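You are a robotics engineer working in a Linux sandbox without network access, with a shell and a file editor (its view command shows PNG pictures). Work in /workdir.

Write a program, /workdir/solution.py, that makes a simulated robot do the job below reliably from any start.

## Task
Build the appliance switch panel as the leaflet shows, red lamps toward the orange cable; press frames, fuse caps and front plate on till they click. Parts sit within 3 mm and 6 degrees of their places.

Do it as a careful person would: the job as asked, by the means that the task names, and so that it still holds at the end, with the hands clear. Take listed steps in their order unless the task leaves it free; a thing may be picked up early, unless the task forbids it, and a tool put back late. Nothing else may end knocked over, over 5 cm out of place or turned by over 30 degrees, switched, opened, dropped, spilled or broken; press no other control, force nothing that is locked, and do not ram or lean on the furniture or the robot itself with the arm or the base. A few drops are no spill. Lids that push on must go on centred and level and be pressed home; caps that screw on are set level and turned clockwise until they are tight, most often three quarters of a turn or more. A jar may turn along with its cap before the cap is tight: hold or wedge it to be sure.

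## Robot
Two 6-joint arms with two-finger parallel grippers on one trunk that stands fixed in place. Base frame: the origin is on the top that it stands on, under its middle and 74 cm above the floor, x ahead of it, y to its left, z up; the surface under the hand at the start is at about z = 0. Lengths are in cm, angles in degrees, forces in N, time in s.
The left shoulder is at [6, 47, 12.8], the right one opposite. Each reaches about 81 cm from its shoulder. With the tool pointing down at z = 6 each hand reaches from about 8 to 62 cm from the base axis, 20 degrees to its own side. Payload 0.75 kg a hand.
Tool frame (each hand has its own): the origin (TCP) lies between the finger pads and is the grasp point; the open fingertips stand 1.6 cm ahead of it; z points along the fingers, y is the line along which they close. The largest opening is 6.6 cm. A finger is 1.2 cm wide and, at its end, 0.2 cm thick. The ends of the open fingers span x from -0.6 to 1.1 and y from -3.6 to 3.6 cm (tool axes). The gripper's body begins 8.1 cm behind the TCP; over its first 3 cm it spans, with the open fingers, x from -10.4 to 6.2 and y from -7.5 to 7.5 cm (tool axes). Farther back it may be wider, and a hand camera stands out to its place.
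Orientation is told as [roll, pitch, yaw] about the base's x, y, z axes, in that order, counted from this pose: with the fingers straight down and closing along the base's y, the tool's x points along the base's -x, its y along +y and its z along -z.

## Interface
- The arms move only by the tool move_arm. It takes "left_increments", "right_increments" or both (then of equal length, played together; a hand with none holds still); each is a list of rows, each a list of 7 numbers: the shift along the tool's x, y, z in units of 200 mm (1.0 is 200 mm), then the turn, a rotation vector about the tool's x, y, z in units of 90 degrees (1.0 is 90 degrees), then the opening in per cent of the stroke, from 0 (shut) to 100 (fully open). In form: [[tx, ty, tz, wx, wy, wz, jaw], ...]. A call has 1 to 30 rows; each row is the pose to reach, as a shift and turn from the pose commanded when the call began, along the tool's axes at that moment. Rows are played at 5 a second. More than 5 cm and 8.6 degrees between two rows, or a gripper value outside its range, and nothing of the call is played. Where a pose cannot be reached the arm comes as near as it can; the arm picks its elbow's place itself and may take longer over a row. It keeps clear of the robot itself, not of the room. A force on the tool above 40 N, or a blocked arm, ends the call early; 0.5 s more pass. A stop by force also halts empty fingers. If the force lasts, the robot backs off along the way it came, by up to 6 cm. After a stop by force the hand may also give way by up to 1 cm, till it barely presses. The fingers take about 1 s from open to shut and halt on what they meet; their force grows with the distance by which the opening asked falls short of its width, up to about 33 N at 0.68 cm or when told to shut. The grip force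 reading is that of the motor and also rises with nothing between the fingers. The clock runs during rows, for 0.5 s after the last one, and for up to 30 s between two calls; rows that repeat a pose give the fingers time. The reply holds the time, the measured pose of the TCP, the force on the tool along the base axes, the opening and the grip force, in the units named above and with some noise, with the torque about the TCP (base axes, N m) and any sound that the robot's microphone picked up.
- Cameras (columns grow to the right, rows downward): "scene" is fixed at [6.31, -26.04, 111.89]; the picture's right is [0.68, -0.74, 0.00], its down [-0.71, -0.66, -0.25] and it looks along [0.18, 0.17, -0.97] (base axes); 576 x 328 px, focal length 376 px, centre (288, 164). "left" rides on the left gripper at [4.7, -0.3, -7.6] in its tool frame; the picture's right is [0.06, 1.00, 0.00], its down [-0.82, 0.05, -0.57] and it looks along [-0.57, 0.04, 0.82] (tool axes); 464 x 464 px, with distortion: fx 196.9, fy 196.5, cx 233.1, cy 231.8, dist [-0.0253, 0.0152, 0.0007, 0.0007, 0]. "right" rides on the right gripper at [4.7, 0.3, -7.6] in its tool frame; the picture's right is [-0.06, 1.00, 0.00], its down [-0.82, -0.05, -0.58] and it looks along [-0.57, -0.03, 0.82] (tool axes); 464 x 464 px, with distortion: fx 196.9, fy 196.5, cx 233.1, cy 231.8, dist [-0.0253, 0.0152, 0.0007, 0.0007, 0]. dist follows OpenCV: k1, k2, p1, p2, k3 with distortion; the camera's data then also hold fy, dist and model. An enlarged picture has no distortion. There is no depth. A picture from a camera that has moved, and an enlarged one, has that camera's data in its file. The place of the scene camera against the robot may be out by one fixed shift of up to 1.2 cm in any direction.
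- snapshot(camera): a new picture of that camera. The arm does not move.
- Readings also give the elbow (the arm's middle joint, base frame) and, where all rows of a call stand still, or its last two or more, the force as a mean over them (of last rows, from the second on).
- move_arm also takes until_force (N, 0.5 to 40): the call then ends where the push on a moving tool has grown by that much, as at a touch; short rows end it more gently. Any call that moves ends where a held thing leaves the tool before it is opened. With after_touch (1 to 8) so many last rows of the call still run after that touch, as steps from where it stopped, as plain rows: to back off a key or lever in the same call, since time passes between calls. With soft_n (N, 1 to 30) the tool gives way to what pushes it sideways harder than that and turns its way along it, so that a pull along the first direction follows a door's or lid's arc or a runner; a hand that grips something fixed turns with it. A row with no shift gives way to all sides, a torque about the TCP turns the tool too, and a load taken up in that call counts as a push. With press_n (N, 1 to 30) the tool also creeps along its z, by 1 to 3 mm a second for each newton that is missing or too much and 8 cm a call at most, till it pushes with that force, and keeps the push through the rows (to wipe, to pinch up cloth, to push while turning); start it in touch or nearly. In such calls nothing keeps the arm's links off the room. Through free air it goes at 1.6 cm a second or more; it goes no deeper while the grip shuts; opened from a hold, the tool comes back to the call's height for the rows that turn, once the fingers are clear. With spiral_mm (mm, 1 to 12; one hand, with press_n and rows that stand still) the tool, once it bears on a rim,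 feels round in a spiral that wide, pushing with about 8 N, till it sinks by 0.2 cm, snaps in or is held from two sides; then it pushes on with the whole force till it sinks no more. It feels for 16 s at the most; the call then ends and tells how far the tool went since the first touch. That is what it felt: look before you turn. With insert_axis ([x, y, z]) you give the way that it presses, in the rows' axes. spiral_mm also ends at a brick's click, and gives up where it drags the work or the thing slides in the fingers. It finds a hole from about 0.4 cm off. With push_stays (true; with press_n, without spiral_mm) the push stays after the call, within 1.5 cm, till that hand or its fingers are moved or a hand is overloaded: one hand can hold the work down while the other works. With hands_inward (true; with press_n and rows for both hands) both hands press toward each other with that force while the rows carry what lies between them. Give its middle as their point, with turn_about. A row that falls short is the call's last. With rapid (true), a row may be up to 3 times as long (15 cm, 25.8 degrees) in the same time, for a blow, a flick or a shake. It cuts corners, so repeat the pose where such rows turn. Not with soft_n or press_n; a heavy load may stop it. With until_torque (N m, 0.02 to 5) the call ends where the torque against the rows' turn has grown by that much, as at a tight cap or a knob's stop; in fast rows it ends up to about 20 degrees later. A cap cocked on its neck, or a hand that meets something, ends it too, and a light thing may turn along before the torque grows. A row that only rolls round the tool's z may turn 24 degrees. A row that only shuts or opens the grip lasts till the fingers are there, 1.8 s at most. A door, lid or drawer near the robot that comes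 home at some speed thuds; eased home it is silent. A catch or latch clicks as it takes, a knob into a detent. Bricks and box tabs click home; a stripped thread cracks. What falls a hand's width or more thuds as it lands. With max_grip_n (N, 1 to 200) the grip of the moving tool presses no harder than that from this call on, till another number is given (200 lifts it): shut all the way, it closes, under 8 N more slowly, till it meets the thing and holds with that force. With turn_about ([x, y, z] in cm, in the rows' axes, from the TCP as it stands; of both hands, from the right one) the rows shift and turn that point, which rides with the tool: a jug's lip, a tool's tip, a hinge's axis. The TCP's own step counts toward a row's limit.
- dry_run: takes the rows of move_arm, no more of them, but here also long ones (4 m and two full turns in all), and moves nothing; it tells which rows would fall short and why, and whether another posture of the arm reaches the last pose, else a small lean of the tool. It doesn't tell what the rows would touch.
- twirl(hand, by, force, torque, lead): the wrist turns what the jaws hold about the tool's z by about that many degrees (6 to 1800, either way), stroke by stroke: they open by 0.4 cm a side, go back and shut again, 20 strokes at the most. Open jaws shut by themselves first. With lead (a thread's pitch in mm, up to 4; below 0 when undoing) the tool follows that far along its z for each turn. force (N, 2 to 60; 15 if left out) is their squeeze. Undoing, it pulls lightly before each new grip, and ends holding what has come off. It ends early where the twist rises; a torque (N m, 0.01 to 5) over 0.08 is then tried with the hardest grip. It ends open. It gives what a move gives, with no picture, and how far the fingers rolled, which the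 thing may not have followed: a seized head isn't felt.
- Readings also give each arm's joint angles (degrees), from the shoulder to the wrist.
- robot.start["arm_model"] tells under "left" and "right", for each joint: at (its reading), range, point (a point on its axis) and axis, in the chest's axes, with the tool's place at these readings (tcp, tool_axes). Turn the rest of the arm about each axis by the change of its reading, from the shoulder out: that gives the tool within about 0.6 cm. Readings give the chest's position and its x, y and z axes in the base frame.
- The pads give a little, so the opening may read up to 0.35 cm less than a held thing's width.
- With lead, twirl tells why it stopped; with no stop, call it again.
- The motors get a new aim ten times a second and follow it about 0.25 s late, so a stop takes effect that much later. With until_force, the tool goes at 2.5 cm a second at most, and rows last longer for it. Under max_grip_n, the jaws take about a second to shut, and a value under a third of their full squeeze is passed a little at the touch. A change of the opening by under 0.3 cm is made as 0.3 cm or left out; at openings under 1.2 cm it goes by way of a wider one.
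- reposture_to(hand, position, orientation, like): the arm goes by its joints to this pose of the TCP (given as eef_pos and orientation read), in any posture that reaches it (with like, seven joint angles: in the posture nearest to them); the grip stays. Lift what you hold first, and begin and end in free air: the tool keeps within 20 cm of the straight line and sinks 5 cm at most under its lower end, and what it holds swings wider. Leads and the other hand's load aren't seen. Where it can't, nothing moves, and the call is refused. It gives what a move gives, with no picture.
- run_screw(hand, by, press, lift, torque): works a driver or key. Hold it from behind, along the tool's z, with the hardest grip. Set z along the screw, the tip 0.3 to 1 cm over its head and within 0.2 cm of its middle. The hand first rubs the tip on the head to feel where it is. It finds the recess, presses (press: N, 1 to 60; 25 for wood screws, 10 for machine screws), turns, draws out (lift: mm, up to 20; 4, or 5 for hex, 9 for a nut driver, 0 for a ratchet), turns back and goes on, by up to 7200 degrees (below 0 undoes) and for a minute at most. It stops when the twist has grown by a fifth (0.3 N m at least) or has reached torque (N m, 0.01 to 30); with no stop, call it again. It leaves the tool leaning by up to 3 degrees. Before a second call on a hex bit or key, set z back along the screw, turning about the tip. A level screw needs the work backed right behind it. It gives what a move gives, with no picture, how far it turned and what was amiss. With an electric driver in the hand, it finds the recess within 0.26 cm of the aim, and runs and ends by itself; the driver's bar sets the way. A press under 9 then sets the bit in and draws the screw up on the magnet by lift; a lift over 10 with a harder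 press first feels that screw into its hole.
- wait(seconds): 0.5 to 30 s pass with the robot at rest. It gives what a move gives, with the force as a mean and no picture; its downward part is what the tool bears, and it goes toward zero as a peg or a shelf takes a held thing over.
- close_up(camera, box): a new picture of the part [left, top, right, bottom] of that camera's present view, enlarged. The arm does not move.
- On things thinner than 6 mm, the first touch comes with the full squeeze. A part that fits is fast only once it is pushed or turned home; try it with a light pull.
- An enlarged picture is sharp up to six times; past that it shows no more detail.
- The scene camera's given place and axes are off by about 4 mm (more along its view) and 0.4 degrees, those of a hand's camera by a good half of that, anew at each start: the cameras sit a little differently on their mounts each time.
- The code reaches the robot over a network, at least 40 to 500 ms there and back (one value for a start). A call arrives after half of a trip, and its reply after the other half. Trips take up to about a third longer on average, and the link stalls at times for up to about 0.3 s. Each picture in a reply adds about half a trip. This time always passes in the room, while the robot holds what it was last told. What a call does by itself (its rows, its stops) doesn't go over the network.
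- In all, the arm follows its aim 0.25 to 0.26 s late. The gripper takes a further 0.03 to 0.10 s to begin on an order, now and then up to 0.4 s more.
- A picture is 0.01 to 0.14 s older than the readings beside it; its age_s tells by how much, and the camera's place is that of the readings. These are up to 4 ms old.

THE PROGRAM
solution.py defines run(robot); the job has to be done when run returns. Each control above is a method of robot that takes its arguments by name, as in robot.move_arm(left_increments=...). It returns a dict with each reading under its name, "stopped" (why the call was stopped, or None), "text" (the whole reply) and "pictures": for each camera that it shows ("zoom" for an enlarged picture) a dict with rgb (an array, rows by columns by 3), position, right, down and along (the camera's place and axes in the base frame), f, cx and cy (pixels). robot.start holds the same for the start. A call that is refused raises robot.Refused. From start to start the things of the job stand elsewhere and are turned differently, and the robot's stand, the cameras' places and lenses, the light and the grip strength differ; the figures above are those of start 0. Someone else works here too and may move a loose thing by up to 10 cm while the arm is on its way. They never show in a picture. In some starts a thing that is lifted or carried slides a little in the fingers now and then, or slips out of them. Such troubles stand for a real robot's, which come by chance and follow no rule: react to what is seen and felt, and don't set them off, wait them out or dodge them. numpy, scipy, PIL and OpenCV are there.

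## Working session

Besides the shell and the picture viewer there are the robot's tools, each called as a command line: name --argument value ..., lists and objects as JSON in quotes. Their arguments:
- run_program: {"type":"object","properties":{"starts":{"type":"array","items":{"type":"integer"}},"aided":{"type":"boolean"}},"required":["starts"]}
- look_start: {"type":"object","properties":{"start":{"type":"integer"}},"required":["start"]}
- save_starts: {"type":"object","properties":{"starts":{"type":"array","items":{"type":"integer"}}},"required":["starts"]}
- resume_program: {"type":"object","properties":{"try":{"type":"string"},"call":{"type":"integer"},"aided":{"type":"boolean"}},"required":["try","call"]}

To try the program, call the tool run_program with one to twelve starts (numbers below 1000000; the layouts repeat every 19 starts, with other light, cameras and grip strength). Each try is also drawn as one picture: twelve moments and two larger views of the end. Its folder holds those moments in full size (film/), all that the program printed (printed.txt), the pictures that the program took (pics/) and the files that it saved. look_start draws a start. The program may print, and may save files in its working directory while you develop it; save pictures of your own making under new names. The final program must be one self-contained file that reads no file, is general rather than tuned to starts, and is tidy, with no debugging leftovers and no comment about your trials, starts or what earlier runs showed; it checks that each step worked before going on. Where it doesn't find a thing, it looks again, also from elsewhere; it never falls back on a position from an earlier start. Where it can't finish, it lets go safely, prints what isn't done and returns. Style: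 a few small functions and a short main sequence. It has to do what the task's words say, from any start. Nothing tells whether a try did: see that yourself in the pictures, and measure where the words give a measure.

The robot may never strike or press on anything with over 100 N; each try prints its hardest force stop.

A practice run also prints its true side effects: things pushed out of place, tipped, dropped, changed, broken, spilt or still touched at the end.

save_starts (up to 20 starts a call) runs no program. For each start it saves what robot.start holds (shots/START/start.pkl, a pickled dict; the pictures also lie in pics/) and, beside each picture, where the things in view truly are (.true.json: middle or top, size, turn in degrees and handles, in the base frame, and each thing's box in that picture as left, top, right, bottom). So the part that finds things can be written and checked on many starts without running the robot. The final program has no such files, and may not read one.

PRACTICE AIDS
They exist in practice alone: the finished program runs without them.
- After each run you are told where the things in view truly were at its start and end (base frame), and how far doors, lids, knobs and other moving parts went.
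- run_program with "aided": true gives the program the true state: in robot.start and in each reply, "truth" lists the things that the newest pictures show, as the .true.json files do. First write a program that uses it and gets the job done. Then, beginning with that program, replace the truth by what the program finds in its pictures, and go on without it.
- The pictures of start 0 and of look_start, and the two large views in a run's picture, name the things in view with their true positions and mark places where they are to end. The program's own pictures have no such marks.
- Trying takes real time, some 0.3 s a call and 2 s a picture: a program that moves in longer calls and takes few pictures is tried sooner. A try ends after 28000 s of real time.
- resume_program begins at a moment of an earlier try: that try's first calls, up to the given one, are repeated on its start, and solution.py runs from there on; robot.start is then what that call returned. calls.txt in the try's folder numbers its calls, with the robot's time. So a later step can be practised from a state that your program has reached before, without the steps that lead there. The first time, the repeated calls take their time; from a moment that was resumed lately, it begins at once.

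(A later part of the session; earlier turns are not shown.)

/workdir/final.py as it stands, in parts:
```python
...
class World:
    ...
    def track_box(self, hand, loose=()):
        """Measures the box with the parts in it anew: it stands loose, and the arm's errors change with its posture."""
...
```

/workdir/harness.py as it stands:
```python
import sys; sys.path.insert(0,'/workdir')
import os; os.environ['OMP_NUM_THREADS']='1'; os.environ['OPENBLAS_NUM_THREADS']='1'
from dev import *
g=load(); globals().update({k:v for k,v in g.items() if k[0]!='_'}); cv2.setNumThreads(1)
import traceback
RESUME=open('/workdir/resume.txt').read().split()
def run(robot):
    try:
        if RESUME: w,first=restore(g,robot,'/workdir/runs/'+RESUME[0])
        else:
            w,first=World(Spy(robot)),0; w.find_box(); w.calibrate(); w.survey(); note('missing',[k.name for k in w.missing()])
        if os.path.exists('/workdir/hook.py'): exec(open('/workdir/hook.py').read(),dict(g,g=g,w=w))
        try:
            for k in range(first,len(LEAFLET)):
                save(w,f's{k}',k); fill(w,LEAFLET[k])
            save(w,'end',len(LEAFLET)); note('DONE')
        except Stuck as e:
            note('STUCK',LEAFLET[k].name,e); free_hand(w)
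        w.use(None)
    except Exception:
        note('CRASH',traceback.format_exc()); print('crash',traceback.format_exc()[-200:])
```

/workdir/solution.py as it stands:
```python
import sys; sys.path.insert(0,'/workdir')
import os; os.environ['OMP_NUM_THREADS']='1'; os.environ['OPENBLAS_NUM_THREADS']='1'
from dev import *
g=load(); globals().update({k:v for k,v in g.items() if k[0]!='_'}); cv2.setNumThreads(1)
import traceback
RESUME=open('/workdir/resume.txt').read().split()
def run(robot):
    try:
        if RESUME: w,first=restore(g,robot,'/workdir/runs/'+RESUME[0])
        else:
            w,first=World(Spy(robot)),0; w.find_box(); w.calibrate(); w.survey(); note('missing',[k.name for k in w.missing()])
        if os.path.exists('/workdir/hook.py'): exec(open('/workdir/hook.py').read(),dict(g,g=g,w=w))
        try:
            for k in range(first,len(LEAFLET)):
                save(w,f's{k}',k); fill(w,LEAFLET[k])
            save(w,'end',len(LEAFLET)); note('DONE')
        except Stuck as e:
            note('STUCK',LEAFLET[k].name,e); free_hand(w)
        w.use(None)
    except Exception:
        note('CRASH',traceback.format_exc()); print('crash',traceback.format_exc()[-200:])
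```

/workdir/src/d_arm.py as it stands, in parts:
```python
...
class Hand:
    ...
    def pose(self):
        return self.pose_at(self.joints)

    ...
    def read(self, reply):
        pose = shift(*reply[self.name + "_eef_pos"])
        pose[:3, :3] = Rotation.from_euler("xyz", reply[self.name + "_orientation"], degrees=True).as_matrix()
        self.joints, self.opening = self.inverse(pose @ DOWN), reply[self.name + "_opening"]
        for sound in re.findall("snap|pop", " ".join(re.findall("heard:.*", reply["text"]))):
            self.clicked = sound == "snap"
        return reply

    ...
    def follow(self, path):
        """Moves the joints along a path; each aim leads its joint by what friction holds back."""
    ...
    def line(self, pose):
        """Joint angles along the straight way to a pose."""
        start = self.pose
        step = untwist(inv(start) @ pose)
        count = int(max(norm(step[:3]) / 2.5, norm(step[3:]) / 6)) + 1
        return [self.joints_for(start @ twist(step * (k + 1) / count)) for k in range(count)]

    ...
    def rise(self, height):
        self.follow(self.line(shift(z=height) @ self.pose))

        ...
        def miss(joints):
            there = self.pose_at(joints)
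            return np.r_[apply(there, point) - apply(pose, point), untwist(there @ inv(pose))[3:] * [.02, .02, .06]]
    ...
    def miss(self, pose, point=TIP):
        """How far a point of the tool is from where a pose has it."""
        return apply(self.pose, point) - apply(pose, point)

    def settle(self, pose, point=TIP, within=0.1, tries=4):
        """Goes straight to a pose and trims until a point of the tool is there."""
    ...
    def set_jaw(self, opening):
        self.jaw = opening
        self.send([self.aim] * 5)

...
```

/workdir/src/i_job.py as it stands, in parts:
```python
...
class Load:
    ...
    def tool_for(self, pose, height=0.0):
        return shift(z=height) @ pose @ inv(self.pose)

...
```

View /workdir/pics/m.png

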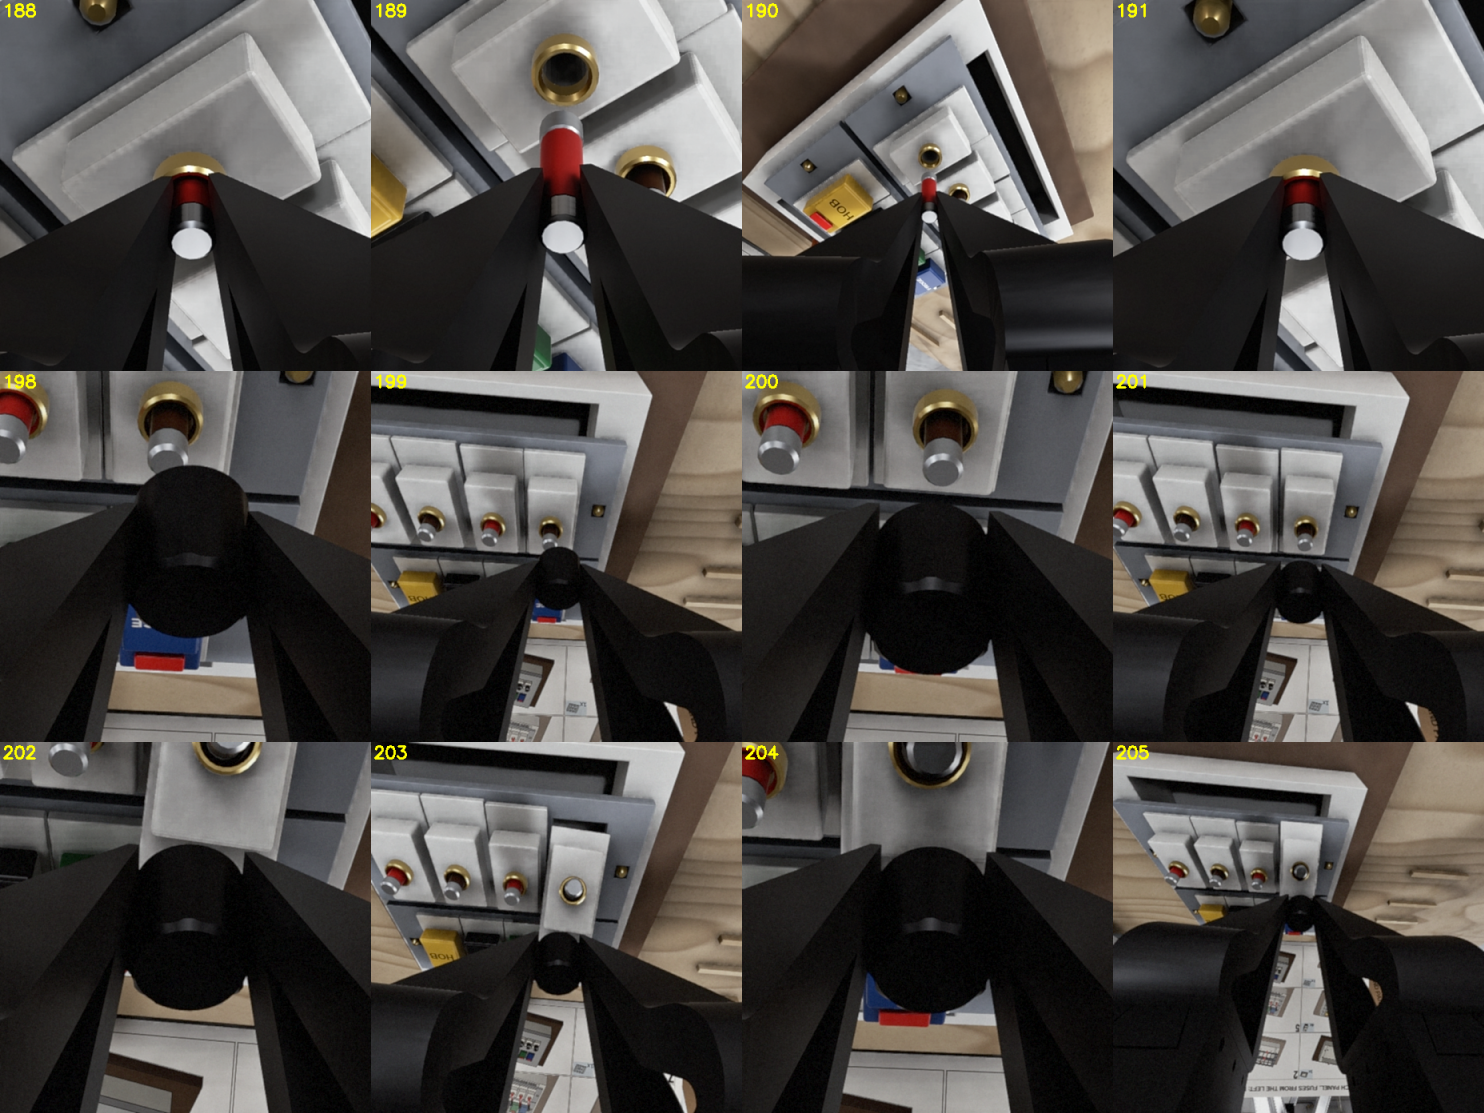

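```bash
cd /workdir && diff old/src_043/i_job.py src/i_job.py; diff old/src_043/d_arm.py src/d_arm.py; ls old; cat caps.py
```

```text
6c6
<     def __init__(self, hand, part, grip):
---
>     def __init__(self, world, hand, part, grip):
9c9
<         self.origin, self.origin_kind = part.pose, part.kind
---
>         self.world, self.origin, self.origin_kind = world, part.pose, part.kind
19a20
>         others = hand.fingers() + (self.world.scene([self.part]) if kind.name in MODULES and not fresh else [])
21,23c22,24
<         def fitted(play, swing, reach, starts=(0,)):
<             return max((Fit([picture], shape, pads @ turn(y=start), hand.fingers(), (*play, .4, swing, .4), reach,
<                             3 if thin else 5) for start in starts), key=lambda fit: fit.share)
---
>         def fitted(play, swing, reaches, starts=(0,)):
>             return max((Fit([picture], shape, pads @ turn(y=start), others, (*play, .4, swing, .4), reach,
>                             3 if thin else 5) for start in starts for reach in reaches), key=lambda fit: fit.share)
26c27
<             fit = fitted((.05, .05, .005), 0.3, 0) if thin else fitted((.15, .05, .005), 0.1, 0.3)
---
>             fit = fitted((.05, .05, .005), 0.3, [0]) if thin else fitted((.15, .05, .005), 0.1, [0.3])
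28c29
<             fit = fitted((.005, .05, .15), 5, 0.4, (0, -8, 8))
---
>             fit = fitted((.005, .05, .15), 5, [0.4], (0, -8, 8))
30c31
<             fit = fitted((.005, .05, .3), 1 if kind.large else 0.1, 0.8)
---
>             fit = fitted((.005, .05, .3), 1 if kind.large else 0.1, [0, 0.8])
34c35
<             loose = fitted((.005, .05, .3) if small else (.6, .1, .6), 8, 0.8, starts)
---
>             loose = fitted((.005, .05, .3) if small else (.6, .1, .6), 8, [0.8], starts)
96c97
< def lift(hand, part, grip):
---
> def lift(world, hand, part, grip):
102c103
<     hand.load = Load(hand, part, grip)
---
>     hand.load = Load(world, hand, part, grip)
136a138,154
> def lower(world, hand, seat, target):
>     """Aims the held part and lowers it a little way into its seat, and all the way if it has not caught there."""
>     load, within = hand.load, 0.06 if seat.kind.period == 1 else 0.08
>     pose, foot = aim_at(world, hand, target, seat.entry + 0.3, within), load.pose[:3, 3]
>     hand.follow([hand.trim(load.tool_for(pose, seat.entry - 0.6), foot, FINE_JOINTS)])
>     note("peck", hand.miss(load.tool_for(pose), foot), force(hand))
>     if load.above(pose) < seat.entry - 0.3:
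>         hand.follow(hand.line(load.tool_for(pose, seat.drop - 0.15)))
>         note("down", hand.miss(load.tool_for(pose), foot), force(hand))
>     return pose
> 
> 
> def draw_out(hand, seat, pose):
>     hand.rise(seat.entry + 1.2 - hand.load.above(pose))
>     hand.renew_aim()
> 
> 
142,147c160
<         pose, foot = aim_at(world, hand, target, seat.entry + 0.3, 0.06 if thin else 0.08), load.pose[:3, 3]
<         hand.follow([hand.trim(load.tool_for(pose, seat.entry - 0.6), foot, FINE_JOINTS)])
<         note("peck", hand.miss(load.tool_for(pose), foot), force(hand))
<         if load.above(pose) < seat.entry - 0.3:
<             hand.follow(hand.line(load.tool_for(pose, seat.drop - 0.15)))
<             note("down", hand.miss(load.tool_for(pose), foot), force(hand))
---
>         pose = lower(world, hand, seat, target)
151c164
<             note("felt", hand.miss(load.tool_for(pose), foot), force(hand))
---
>             note("felt", hand.miss(load.tool_for(pose), load.pose[:3, 3]), force(hand))
153c166
<         if caught or seat.kind.period == 1:
---
>         if caught or thin:
160,161c173
<         hand.rise(seat.entry + 1.2 - load.above(pose))
<         hand.renew_aim()
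---
>         draw_out(hand, seat, pose)
164a177,194
> def clip(world, hand, seat, target):
>     """Lowers a cap over its fuse and presses it home in the fingers: let go before it clicks, it may spring off."""
>     load = hand.load
>     for most in (21, 30, 39, 39):
>         pose = lower(world, hand, seat, target)
>         if load.above(pose) < 0.4:
>             hand.press(load.pose[:3, 3], most)
>         if not hand.clicked and load.above(pose) < 0.8:
>             hand.feel_in(0.3)
>             note("felt", hand.miss(load.tool_for(pose), load.pose[:3, 3]), force(hand))
>             hand.press(load.pose[:3, 3], most)
>         note("clip", hand.clicked, hand.miss(load.tool_for(pose), load.pose[:3, 3]), force(hand))
>         if hand.clicked:
>             return
>         draw_out(hand, seat, pose)
>     raise Mishap("it does not click")
> 
> 
212c242
<     hand.press(corner)
---
>     hand.press(corner, 42)
221c251
<     (cover if seat.drop > 1 else enter)(world, hand, seat, target)
---
>     {"plate": cover, "cap": clip}.get(seat.kind.name, enter)(world, hand, seat, target)
256a287,288
>             for part in world.parts:
>                 part.colour = None
273c305
<         lift(hand, part, move.grip)
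---
>         lift(world, hand, part, move.grip)
199c199
<     def press(self, point):
---
>     def press(self, point, most):
203c203,205
<         for newtons in range(6, 43, 3):
---
>         for newtons in range(6, most + 1, 3):
>             if self.clicked or norm((apply(self.pose, point) - start)[:2]) > 0.7:
>                 break
207c209
<             if self.clicked or reply["stopped"] or norm((apply(self.pose, point) - start)[:2]) > 0.7:
---
>             if reply["stopped"]:
209c211
<         self.send([rest])
---
>         self.send([self.joints + self.bias])
final_029.py
final_034.py
src026
src033
src_043
import glob,os,re,sys,numpy as np
np.set_printoptions(precision=2,suppress=True,linewidth=200)
def vec(l): return np.array(re.search(r'\[([^\]]*)\]',l).group(1).split(),float)
rows=[]
for run in sorted(sum((glob.glob('runs/'+p+'_*') for p in sys.argv[2:]),[])):
    f=run+'/log.txt'
    if not os.path.exists(f): continue
    cur=None
    for l in open(f).read().split('\n'):
        if l.startswith('PLAN'): cur={'run':run[5:],'plan':l[5:30],'ev':[]} if re.match('PLAN '+sys.argv[1],l) else None; rows+=[cur] if cur else []
        if cur is None: continue
        for k in ('over','peck','down','felt','seen','seated','click','MISHAP'):
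            if l.startswith(k): cur['ev'].append((k,l))
        if 'heard' in l: cur['ev'].append(('heard',l))
A=[]
for r in rows:
    seen=[vec(l) for k,l in r['ev'] if k=='seen']
    if not seen: continue
    over=[vec(l) for k,l in r['ev'] if k=='over']; peck=[vec(l) for k,l in r['ev'] if k=='peck']; down=[vec(l) for k,l in r['ev'] if k=='down']
    st=[l for k,l in r['ev'] if k=='seated']
    A.append([np.hypot(*over[0][:2]),np.hypot(*peck[0][:2]),peck[0][2],np.hypot(*seen[-1][:2]),seen[-1][2],len(seen)])
    if np.hypot(*seen[-1][:2])>.22 or seen[-1][2]>.15+(sys.argv[1]!='cap')*.3 or len(seen)>1 or len(st)>1:
        print(r['run'],r['plan'][-14:],'over',over[-1][:3],'peck',peck[-1],'seen',seen[-1][:5],len(seen),'felt'*any(k=='felt' for k,l in r['ev']),'|',st and (st[0].split()[2],vec(st[0])[:3],len(st)),[l[6:11] for k,l in r['ev'] if k in('click','MISHAP')])
A=np.array(A); print(len(A)); print(np.percentile(A,[5,50,75,90,97,100],axis=0))
```

```bash
cd /workdir && for s in 107 108 112; do echo == $s; grep -n -A32 "PLAN cap at x -3, y 1.27" runs/047_start$s/log.txt | cut -c1-200 | grep -v "recognise\|panel" | head -22; done
```

```text
== 107
368:PLAN cap at x -3, y 1.27 in the box [ 28.56 -19.31   1.98] right -12 1.56 0.0 1.3 True [-3.    1.27  2.08]
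371-shut 1.49 [0.01 0.02 0.13]
372-held 0.36 [-0.05 -0.07 -0.   -0.03  0.   -0.01] 0.36 [-0.05 -0.07 -0.   -0.03  0.   -0.01]  #188
373-held 0.4 [ 0.   -0.    0.    0.03  0.   -0.  ] 0.69 [ 0.    0.    0.01 -0.1   7.12  0.01] LOOSE #189
374-held 0.62 [ 0.   -0.   -0.   -0.11  0.    0.02] 0.62 [ 0.   -0.   -0.   -0.11  0.    0.02]  #190
376-over [ 0.05 -0.05  1.72 -0.42 -0.77  0.02] [ 1.   1.9 -2. ]
377-peck [-0.02 -0.03  0.78] [-1.4 -4.1  0.5]
378-down [0.   0.   0.08] [ 0.8  1.  10.5]
379-held 0.58 [ 0.   -0.    0.   -0.    0.   -0.01] 0.58 [ 0.   -0.    0.   -0.    0.   -0.01]  #192
380-seen [ 0.   -0.01  0.07 -0.03 -0.1   0.13]
382-seated cap 0.11 [-0.14  0.   -0.06  0.1  -0.62 -0.12] 0.14 [ 0.85  0.85  0.87  1.88 -2.77 -0.49]  #194
383-   truth [31.06  2.14  9.56] []
385-seated cap 0.14 [-0.04 -0.26  0.05  0.16 -0.26 -0.01] 0.14 [-0.12 -0.34  0.03 -1.51  2.29  0.4 ]  #196
386-   truth [31.01  2.19  9.56] []
388-seated cap 0.12 [-0.04 -0.2   0.09  0.58  0.94  0.04] 0.12 [-0.05 -0.36 -0.09 -0.42  1.75  1.34]  #198
389-   truth [31.02  2.21  9.56] []
390-MISHAP it does not lie in its seat
391-scan [31.21  2.29  2.  ] #199
393-scan [26  2  2] #201
395-scan [26 -2  2] #203
397-scan [39 13  2] #205
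399-scan [19 13  2] #207
== 108
354:PLAN cap at x -3, y 1.27 in the box [ 27.56 -19.22   2.01] right -12 1.56 0.0 1.31 True [-3.    1.27  2.08]
357-shut 1.48 [-0.01 -0.11 -0.18]
358-held 0.31 [-0.02 -0.   -0.    0.    0.   -0.04] 0.31 [-0.02 -0.   -0.    0.    0.   -0.04]  #176
359-held 0.32 [-0.   -0.    0.    0.    0.   -0.02] 0.32 [-0.   -0.    0.    0.    0.   -0.02]  #177
360-held 0.37 [ 0.    0.   -0.   -0.02  0.   -0.04] 0.37 [ 0.    0.   -0.   -0.02  0.   -0.04]  #178
362-over [ 0.02 -0.04  1.61 -0.08 -0.13  0.24] [3.2 7.3 0.4]
363-peck [-0.09 -0.1   0.58] [-2.4 -4.  -1. ]
364-down [-0.02  0.08  0.17] [4.3 8.3 2.8]
365-held 0.33 [ 0.   -0.03 -0.01  0.    0.    0.  ] 0.33 [ 0.   -0.03 -0.01  0.    0.    0.  ]  #180
366-seen [ 0.05 -0.04  0.19  0.03 -0.28  0.07]
368-seated cap 0.09 [-0.16 -0.08  0.02  0.62 -0.98  0.03] 0.14 [-0.13 -0.52 -0.6   0.56  2.98 -2.01]  #182
369-   truth [30.49  2.2   9.6 ] []
371-seated cap 0.12 [-0.07 -0.17  0.05  0.02  0.73  0.02] 0.12 [-0.13 -0.36  0.01 -2.85  1.6  -0.31]  #184
372-   truth [30.52  2.17  9.63] []
374-seated cap 0.07 [-0.04 -0.17  0.05  0.41  0.12 -0.02] 0.17 [-0.05 -0.41  0.13 -0.85 -3.54 -2.61] AWAY #186
375-   truth [30.52  2.2   9.63] []
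376-MISHAP it does not lie in its seat
377-scan [30.91  2.32  2.  ] #187
379-scan [26  2  2] #189
381-scan [26 -2  2] #191
383-scan [39 13  2] #193
386-scan [19 13  2] #196
== 112
368:PLAN cap at x -3, y 1.27 in the box [ 27.62 -29.1    2.  ] right 0 1.56 0.0 0.77 True [-3.    1.27  2.08]
371-shut 1.48 [-0.02 -0.06 -0.02]
372-held 0.5 [-0.05 -0.03 -0.   -0.04  0.01  0.04] 0.5 [-0.05 -0.03 -0.   -0.04  0.01  0.04]  #188
373-held 0.5 [ 0.   -0.   -0.01 -0.02  0.02  0.02] 0.5 [ 0.   -0.   -0.01 -0.02  0.02  0.02]  #189
374-held 0.53 [ 0.    0.   -0.01 -0.04  0.02  0.05] 0.53 [ 0.    0.   -0.01 -0.04  0.02  0.05]  #190
376-over [ 0.06  0.04  1.61  0.24 -0.17 -0.07] [2.7 5.4 0.2]
377-peck [-0.02 -0.03  0.64] [-3.1 -3.7  0. ]
378-down [0.09 0.13 0.27] [ 0.5  2.2 -0.1]
379-held 0.57 [ 0.    0.   -0.01  0.13  0.01 -0.01] 0.57 [ 0.    0.   -0.01  0.13  0.01 -0.01]  #192
380-seen [ 0.01  0.16  0.29  0.67  0.09 -0.11]
382-seated cap 0.08 [-0.04 -0.13  0.01  0.68 -0.22  0.24] 0.14 [ 0.28  0.1   0.21 -0.72 -0.49  2.59]  #194
383-   truth [30.7  -8.    9.53] []
385-seated cap 0.16 [ 0.03  0.22  0.08 -0.34  0.18  0.3 ] 0.12 [ 0.27  0.3   0.    1.58  1.16 -2.12]  #196
386-   truth [30.72 -7.98  9.56] []
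388-seated cap 0.18 [ 0.12  0.21  0.05  0.33 -0.03  0.07] 0.09 [ 0.28  0.28  0.01 -0.63 -1.17  0.09]  #198
389-   truth [30.73 -7.96  9.54] []
390-MISHAP it does not lie in its seat
391-scan [30.93 -7.84  2.  ] #199
392-scan [26 -2  2] #200
393-scan [ 39 -13   2] #201
394-scan [26  2  2] #202
395-scan [ 19 -13   2] #203
```

```bash
cd /workdir && cat > clips.py <<'E'
import glob,re,sys,numpy as np
def vec(l,k=0): return np.array(re.findall(r'\[([^\]]*)\]',l)[k].split(),float)
for run in sorted(sum((glob.glob('runs/'+p+'_*') for p in sys.argv[1:]),[])):
    out=None; n=0
    for l in open(run+'/log.txt').read().split('\n'):
        if l.startswith('PLAN'):
            if out: print(out[:260])
            out=None
            if l.startswith('PLAN cap'):
                n+=1
                if n<=5: out=run[-3:]+' '+l.split()[6]+' '+' '.join(l.split(']')[1].split()[:2]); z0=None; last=None
        if out is None: continue
        if l.startswith('stress'): out+=' s'+l.split()[1]
        if l.startswith('down'): v=vec(l); out+=f' | down {np.hypot(*v[:2]):.2f},{v[2]:.2f},F{vec(l,1)[2]:.0f}'
        if l.startswith('   press'):
            p=vec(l); N=l.split()[1]
            if N=='6': z0=p
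            last=f' P{N}:{p[2]-z0[2]:.2f}/{np.hypot(*(p-z0)[:2]):.2f}F{vec(l,1)[2]:.0f}'+('*' if 'True' in l else '')
        elif 'heard' in l or 'stops' in l: pass
        elif last: out+=last; last=None
        if l.startswith('felt'): v=vec(l); out+=f' felt {np.hypot(*v[:2]):.2f},{v[2]:.2f}'
        if l.startswith('clip'): out+=' '+l.split()[1][0]
        if l.startswith('seen'): v=vec(l); out+=f' seen {np.hypot(*v[:2]):.2f},{v[2]:.2f}'
        if l.startswith('MISHAP'): out+=' '+l
    if out: print(out[:260])
E
python3 clips.py 052
```

```text
116 3.81 right -12 s0.2 | down 0.08,-0.02,F2 P9:-0.08/0.02F16* T
116 1.27 right -12 s0.0 | down 0.08,-0.01,F2 P18:-0.12/0.05F23* T
116 -1.27 right -6 s0.17 | down 0.10,0.12,F3 P21:-0.08/0.14F23 felt 0.21,0.01 P21:-0.46/0.18F30 F | down 0.11,-0.03,F-2 P30:-0.05/0.04F31 felt 0.33,-0.06 P24:0.03/0.02F5 F | down 0.21,0.08,F2 P36:-0.08/0.08F5 felt 0.42,0.04 P30:0.01/0.06F6 F | down 0.10,0.24,F
116 -1.27 right -6 s0.0 | down 0.13,0.02,F0 P18:-0.12/0.04F23* T
116 -3.81 right -6 s0.0 | down 0.04,-0.06,F2 P21:-0.15/0.04F24* T
117 3.81 right -12 s0.17 | down 0.02,0.37,F5 P21:-0.55/0.28F20 felt 0.09,-0.32 P21:-0.02/0.06F33 F | down 0.19,0.24,F4 P6:0.00/0.00F15* T
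117 1.27 right -12 s0.0 | down 0.09,-0.03,F2 P12:-0.09/0.03F18* T
117 -1.27 right -6 s0.31 F | down 0.03,0.13,F1 P15:-0.11/0.05F16* T
117 -3.81 right -6 s0.0 | down 0.09,0.22,F5 P21:-0.45/0.28F22 felt 0.15,-0.35 P21:-0.08/0.05F31 F | down 0.11,0.16,F4 P9:-0.03/0.02F16* T
118 3.81 left -18 s0.13 | down 0.04,0.22,F13 P21:-0.46/0.38F21 felt 0.28,-0.32 P21:-0.18/0.19F29 F | down 0.01,0.25,F-2 P30:0.00/0.03F33 felt 0.23,0.20 P24:0.00/0.05F5 F F F MISHAP it does not click
118 3.81 left -18 s0.22 F F F F MISHAP it does not click
118 3.81 left -18 s0.14 F F F F MISHAP it does not click
118 3.81 left -18 s0.15 F F F F MISHAP it does not click
118 3.81 left -18 s0.0 F F F F MISHAP it does not click
119 3.81 left -12 s0.0 | down 0.09,0.06,F10 P15:-0.13/0.07F18* T
119 1.27 right -18 s0.11 | down 0.15,0.13,F-2 P15:-0.12/0.03F19* T
119 -1.27 right -12 s0.0 | down 0.16,0.07,F2 P21:-0.34/0.05F22 felt 0.01,-0.35 P12:-0.17/0.02F23* T
119 -3.81 right -6 s0.16 | down 0.14,0.25,F7 P21:-0.48/0.21F22 felt 0.36,-0.39 P21:-0.10/0.07F34 F | down 0.02,0.19,F-1 P30:-0.04/0.02F39 felt 0.19,0.10 P21:0.07/0.05F3 F MISHAP the arm was stopped on its way
119 -3.81 right -6 s0.19 F F MISHAP the box is not where it was
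121 3.81 right -12 s0.0 | down 0.04,0.12,F0 P9:-0.10/0.02F14* T
121 1.27 right -12 s0.0 | down 0.08,0.12,F0 P15:-0.12/0.05F18* T
121 -1.27 right -6 s0.0 | down 0.10,-0.03,F-1 P18:-0.14/0.01F20* T
121 -3.81 right -6 s0.31 | down 0.10,0.36,F4 P21:-0.92/0.30F19* T
122 3.81 right -18 s0.21 | down 0.17,0.35,F-1 P21:-0.38/0.09F22 felt 0.28,-0.02 P9:-0.13/0.04F21* T
122 1.27 right -12 s0.35 | down 0.04,0.23,F3 P21:-0.17/0.06F25 felt 0.35,-0.23 P6:0.00/0.00F19* T
122 -1.27 right -6 s0.0 | down 0.01,-0.01,F3 T
122 -3.81 right -6 s0.0 | down 0.03,0.02,F0 P12:-0.14/0.06F15* T
123 3.81 right -12 s0.24 | down 0.10,0.38,F5 P21:-0.12/0.06F22 felt 0.07,-0.00 T
123 1.27 right -12 s0.29 | down 0.14,0.30,F4 P21:-0.20/0.06F22 felt 0.34,-0.23 P12:-0.13/0.11F23* T
123 -1.27 right -6 s0.24 | down 0.04,0.36,F-0 P21:-0.26/0.05F26 felt 0.37,0.04 P21:-0.23/0.16F34 F | down 0.10,0.25,F3 P6:0.00/0.00F10* T
123 -3.81 right -6 s0.3 | down 0.12,0.32,F2 P15:-0.46/0.12F16* T
124 3.81 right 0 s0.0 | down 0.07,0.00,F2 P15:-0.09/0.01F19* T
124 1.27 right 0 s0.34 | down 0.14,0.20,F11 P21:-0.36/0.16F24 felt 1.16,-0.23 P12:-0.35/0.28F21* T
124 -1.27 right 0 s0.16 | down 0.12,0.17,F-0 P15:-0.11/0.01F20* T
124 -3.81 right 0 s0.1 | down 0.04,0.10,F1 P15:-0.10/0.02F20* T
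125 3.81 right 0 s0.0 | down 0.05,-0.06,F1 P15:-0.10/0.04F18* T
125 1.27 right 0 s0.3 | down 0.04,0.26,F2 P21:-0.21/0.07F24 felt 0.17,-0.01 P21:-0.40/0.07F31 F | down 0.08,0.29,F2 P30:-0.35/0.14F32 felt 0.20,0.01 P27:0.03/0.03F-1 F | down 0.04,0.56,F7 felt 0.10,0.63 P30:0.00/0.03F0 F | down 0.09,0.54,F5 felt 0.13,0.54 P24:
125 1.27 right 0 s0.27 | down 0.09,0.00,F1 P12:-0.09/0.03F16* T
125 -1.27 right 0 s0.2 | down 0.06,0.27,F3 P9:-0.05/0.06F12* T
125 -3.81 right 0 s0.0 | down 0.08,-0.02,F2 P12:-0.11/0.05F15* T
126 3.81 right -18 s0.0 | down 0.12,0.07,F7 P18:-0.15/0.06F22* T
126 1.27 right -12 s0.0 | down 0.04,0.03,F1 P15:-0.11/0.07F16* T
126 -1.27 right -6 s0.0 | down 0.08,0.05,F1 P18:-0.16/0.01F22* T
126 -3.81 right -6 s0.0 | down 0.03,-0.02,F1 P21:-0.14/0.09F21* T
127 3.81 right -12 s0.0 | down 0.05,0.02,F5 P9:-0.14/0.01F13* T
127 1.27 right -12 s0.0 | down 0.16,0.21,F2 P18:-0.40/0.06F20* T
127 -1.27 right -6 s0.31 | down 0.07,-0.09,F0 P9:-0.09/0.05F10* T
127 -3.81 right -6 s0.0 | down 0.05,-0.01,F3 P9:-0.10/0.10F15* T
```

```bash
cd /workdir && cp -r src old/src_052 && cp hook.py hook_stress.txt && cat > hook.py <<'E'
# experiment: release an unclicked cap many times, see when it jumps
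def _wrap(g):
    import numpy as np
    note,shift,force=g['note'],g['shift'],g['force']
    rng=np.random.default_rng()
    class Next(Exception): pass
    def clip(world,hand,seat,target):
        load=hand.load; pose=g['lower'](world,hand,seat,target); foot=load.pose[:3,3]; hand.load=None
        home=load.tool_for(pose,0.1)
        for k in range(45):
            hand.set_jaw(load.grip.width+.7)
            z=hand.miss(home,foot)
            hand.settle(home,foot,.1,2)
            hand.set_jaw(0)
            if abs(hand.opening-1.49)>.15: note('GONE',k,hand.opening); break
            if hand.clicked: note('CLICKED',k); break
            a=rng.uniform(0,6.3); r=rng.uniform(0,.2); d=rng.uniform(.1,.45); off=shift(r*np.cos(a),r*np.sin(a),0)
            hand.follow(hand.line(shift(z=.7)@hand.pose))
            hand.settle(off@shift(z=.6)@home,foot,.08,2)
            hand.follow(hand.line(off@shift(z=-d)@home))
            note('cycle',k,float(r),float(d),hand.miss(home,foot),force(hand),z)
        hand.set_jaw(load.grip.width+.7); hand.rise(4); load.part.seated=True; load.part.pose=pose
        world.track_box(hand)
        raise Next()
    g['clip']=clip
    old=g['carry']
    def carry(world,seat):
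        try: return old(world,seat)
        except Next: return True
    g['carry']=carry
_wrap(g)
del LEAFLET[18:]
E
echo 047_start108/s14.pkl > resume.txt; cp harness.py solution.py; grep "saved s14" runs/047_start108/log.txt
```

```text
saved s14 at call 511 t 717.2 cpu 79
```

resume_program --try "047_start108" --call 511

```text
start 108: the program ran to its end; ended at 2656 s after 1452 calls; force stops 0; side effects: none; picture: runs/053_start108/film.png
truly, at the start (base frame, cm): fridge switch module middle [20.0, 32.7, 3.1], turned -72.0 degrees; fuse module middle [34.3, -14.0, 3.3], turned -86.0 degrees; cartridge fuse middle [23.0, -15.1, 2.5], turned -90.0 degrees; hood switch module middle [23.7, 24.7, 3.1], turned -94.0 degrees; fuse module middle [33.9, -19.6, 3.3], turned -89.0 degrees; cartridge fuse middle [23.0, -22.3, 2.5], turned -90.0 degrees; washer switch module middle [13.1, -3.6, 1.9], turned -15.0 degrees; fuse module middle [34.3, -25.2, 3.3], turned -92.0 degrees; cartridge fuse middle [23.0, -18.7, 2.5], turned -90.0 degrees; hob switch module middle [16.8, 17.9, 2.3], turned -100.0 degrees; fuse module middle [31.8, -34.5, 3.3], turned -160.0 degrees; cartridge fuse middle [23.0, -25.9, 2.5], turned -90.0 degrees; grid frame middle [45.5, 22.0, 2.3], turned -90.0 degrees; grid frame middle [36.7, 22.0, 2.3], turned -90.0 degrees; fuse cap middle [27.7, -14.0, 2.1], turned -90.0 degrees; fuse cap middle [27.7, -19.2, 2.1], turned -90.0 degrees
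truly, at the end (base frame, cm): fridge switch module middle [36.6, 5.0, 6.9], turned -90.0 degrees; fuse module middle [30.6, 5.0, 7.1], turned 90.0 degrees; hood switch module middle [36.6, 2.5, 6.9], turned -90.0 degrees; fuse module middle [30.6, 2.5, 7.1], turned 90.0 degrees; washer switch module middle [36.5, -0.1, 6.9], turned -91.0 degrees; fuse module middle [30.6, -0.1, 7.1], turned 90.0 degrees; hob switch module middle [36.6, -2.6, 6.9], turned -91.0 degrees; fuse module middle [30.6, -2.7, 7.1], turned -90.0 degrees; grid frame middle [30.6, 1.2, 6.9], turned -90.0 degrees; grid frame middle [36.6, 1.2, 6.9], turned 90.0 degrees; fuse cap middle [30.6, 5.0, 9.7], turned 41.0 degrees; fuse cap middle [18.5, -18.7, 0.8], turned 172.0 degrees; fuse cap middle [30.6, -0.1, 9.7], turned -119.0 degrees; fuse cap middle [30.6, -2.6, 9.7], turned -11.0 degrees; front plate middle [45.5, -32.5, 3.9], turned -90.0 degrees
```

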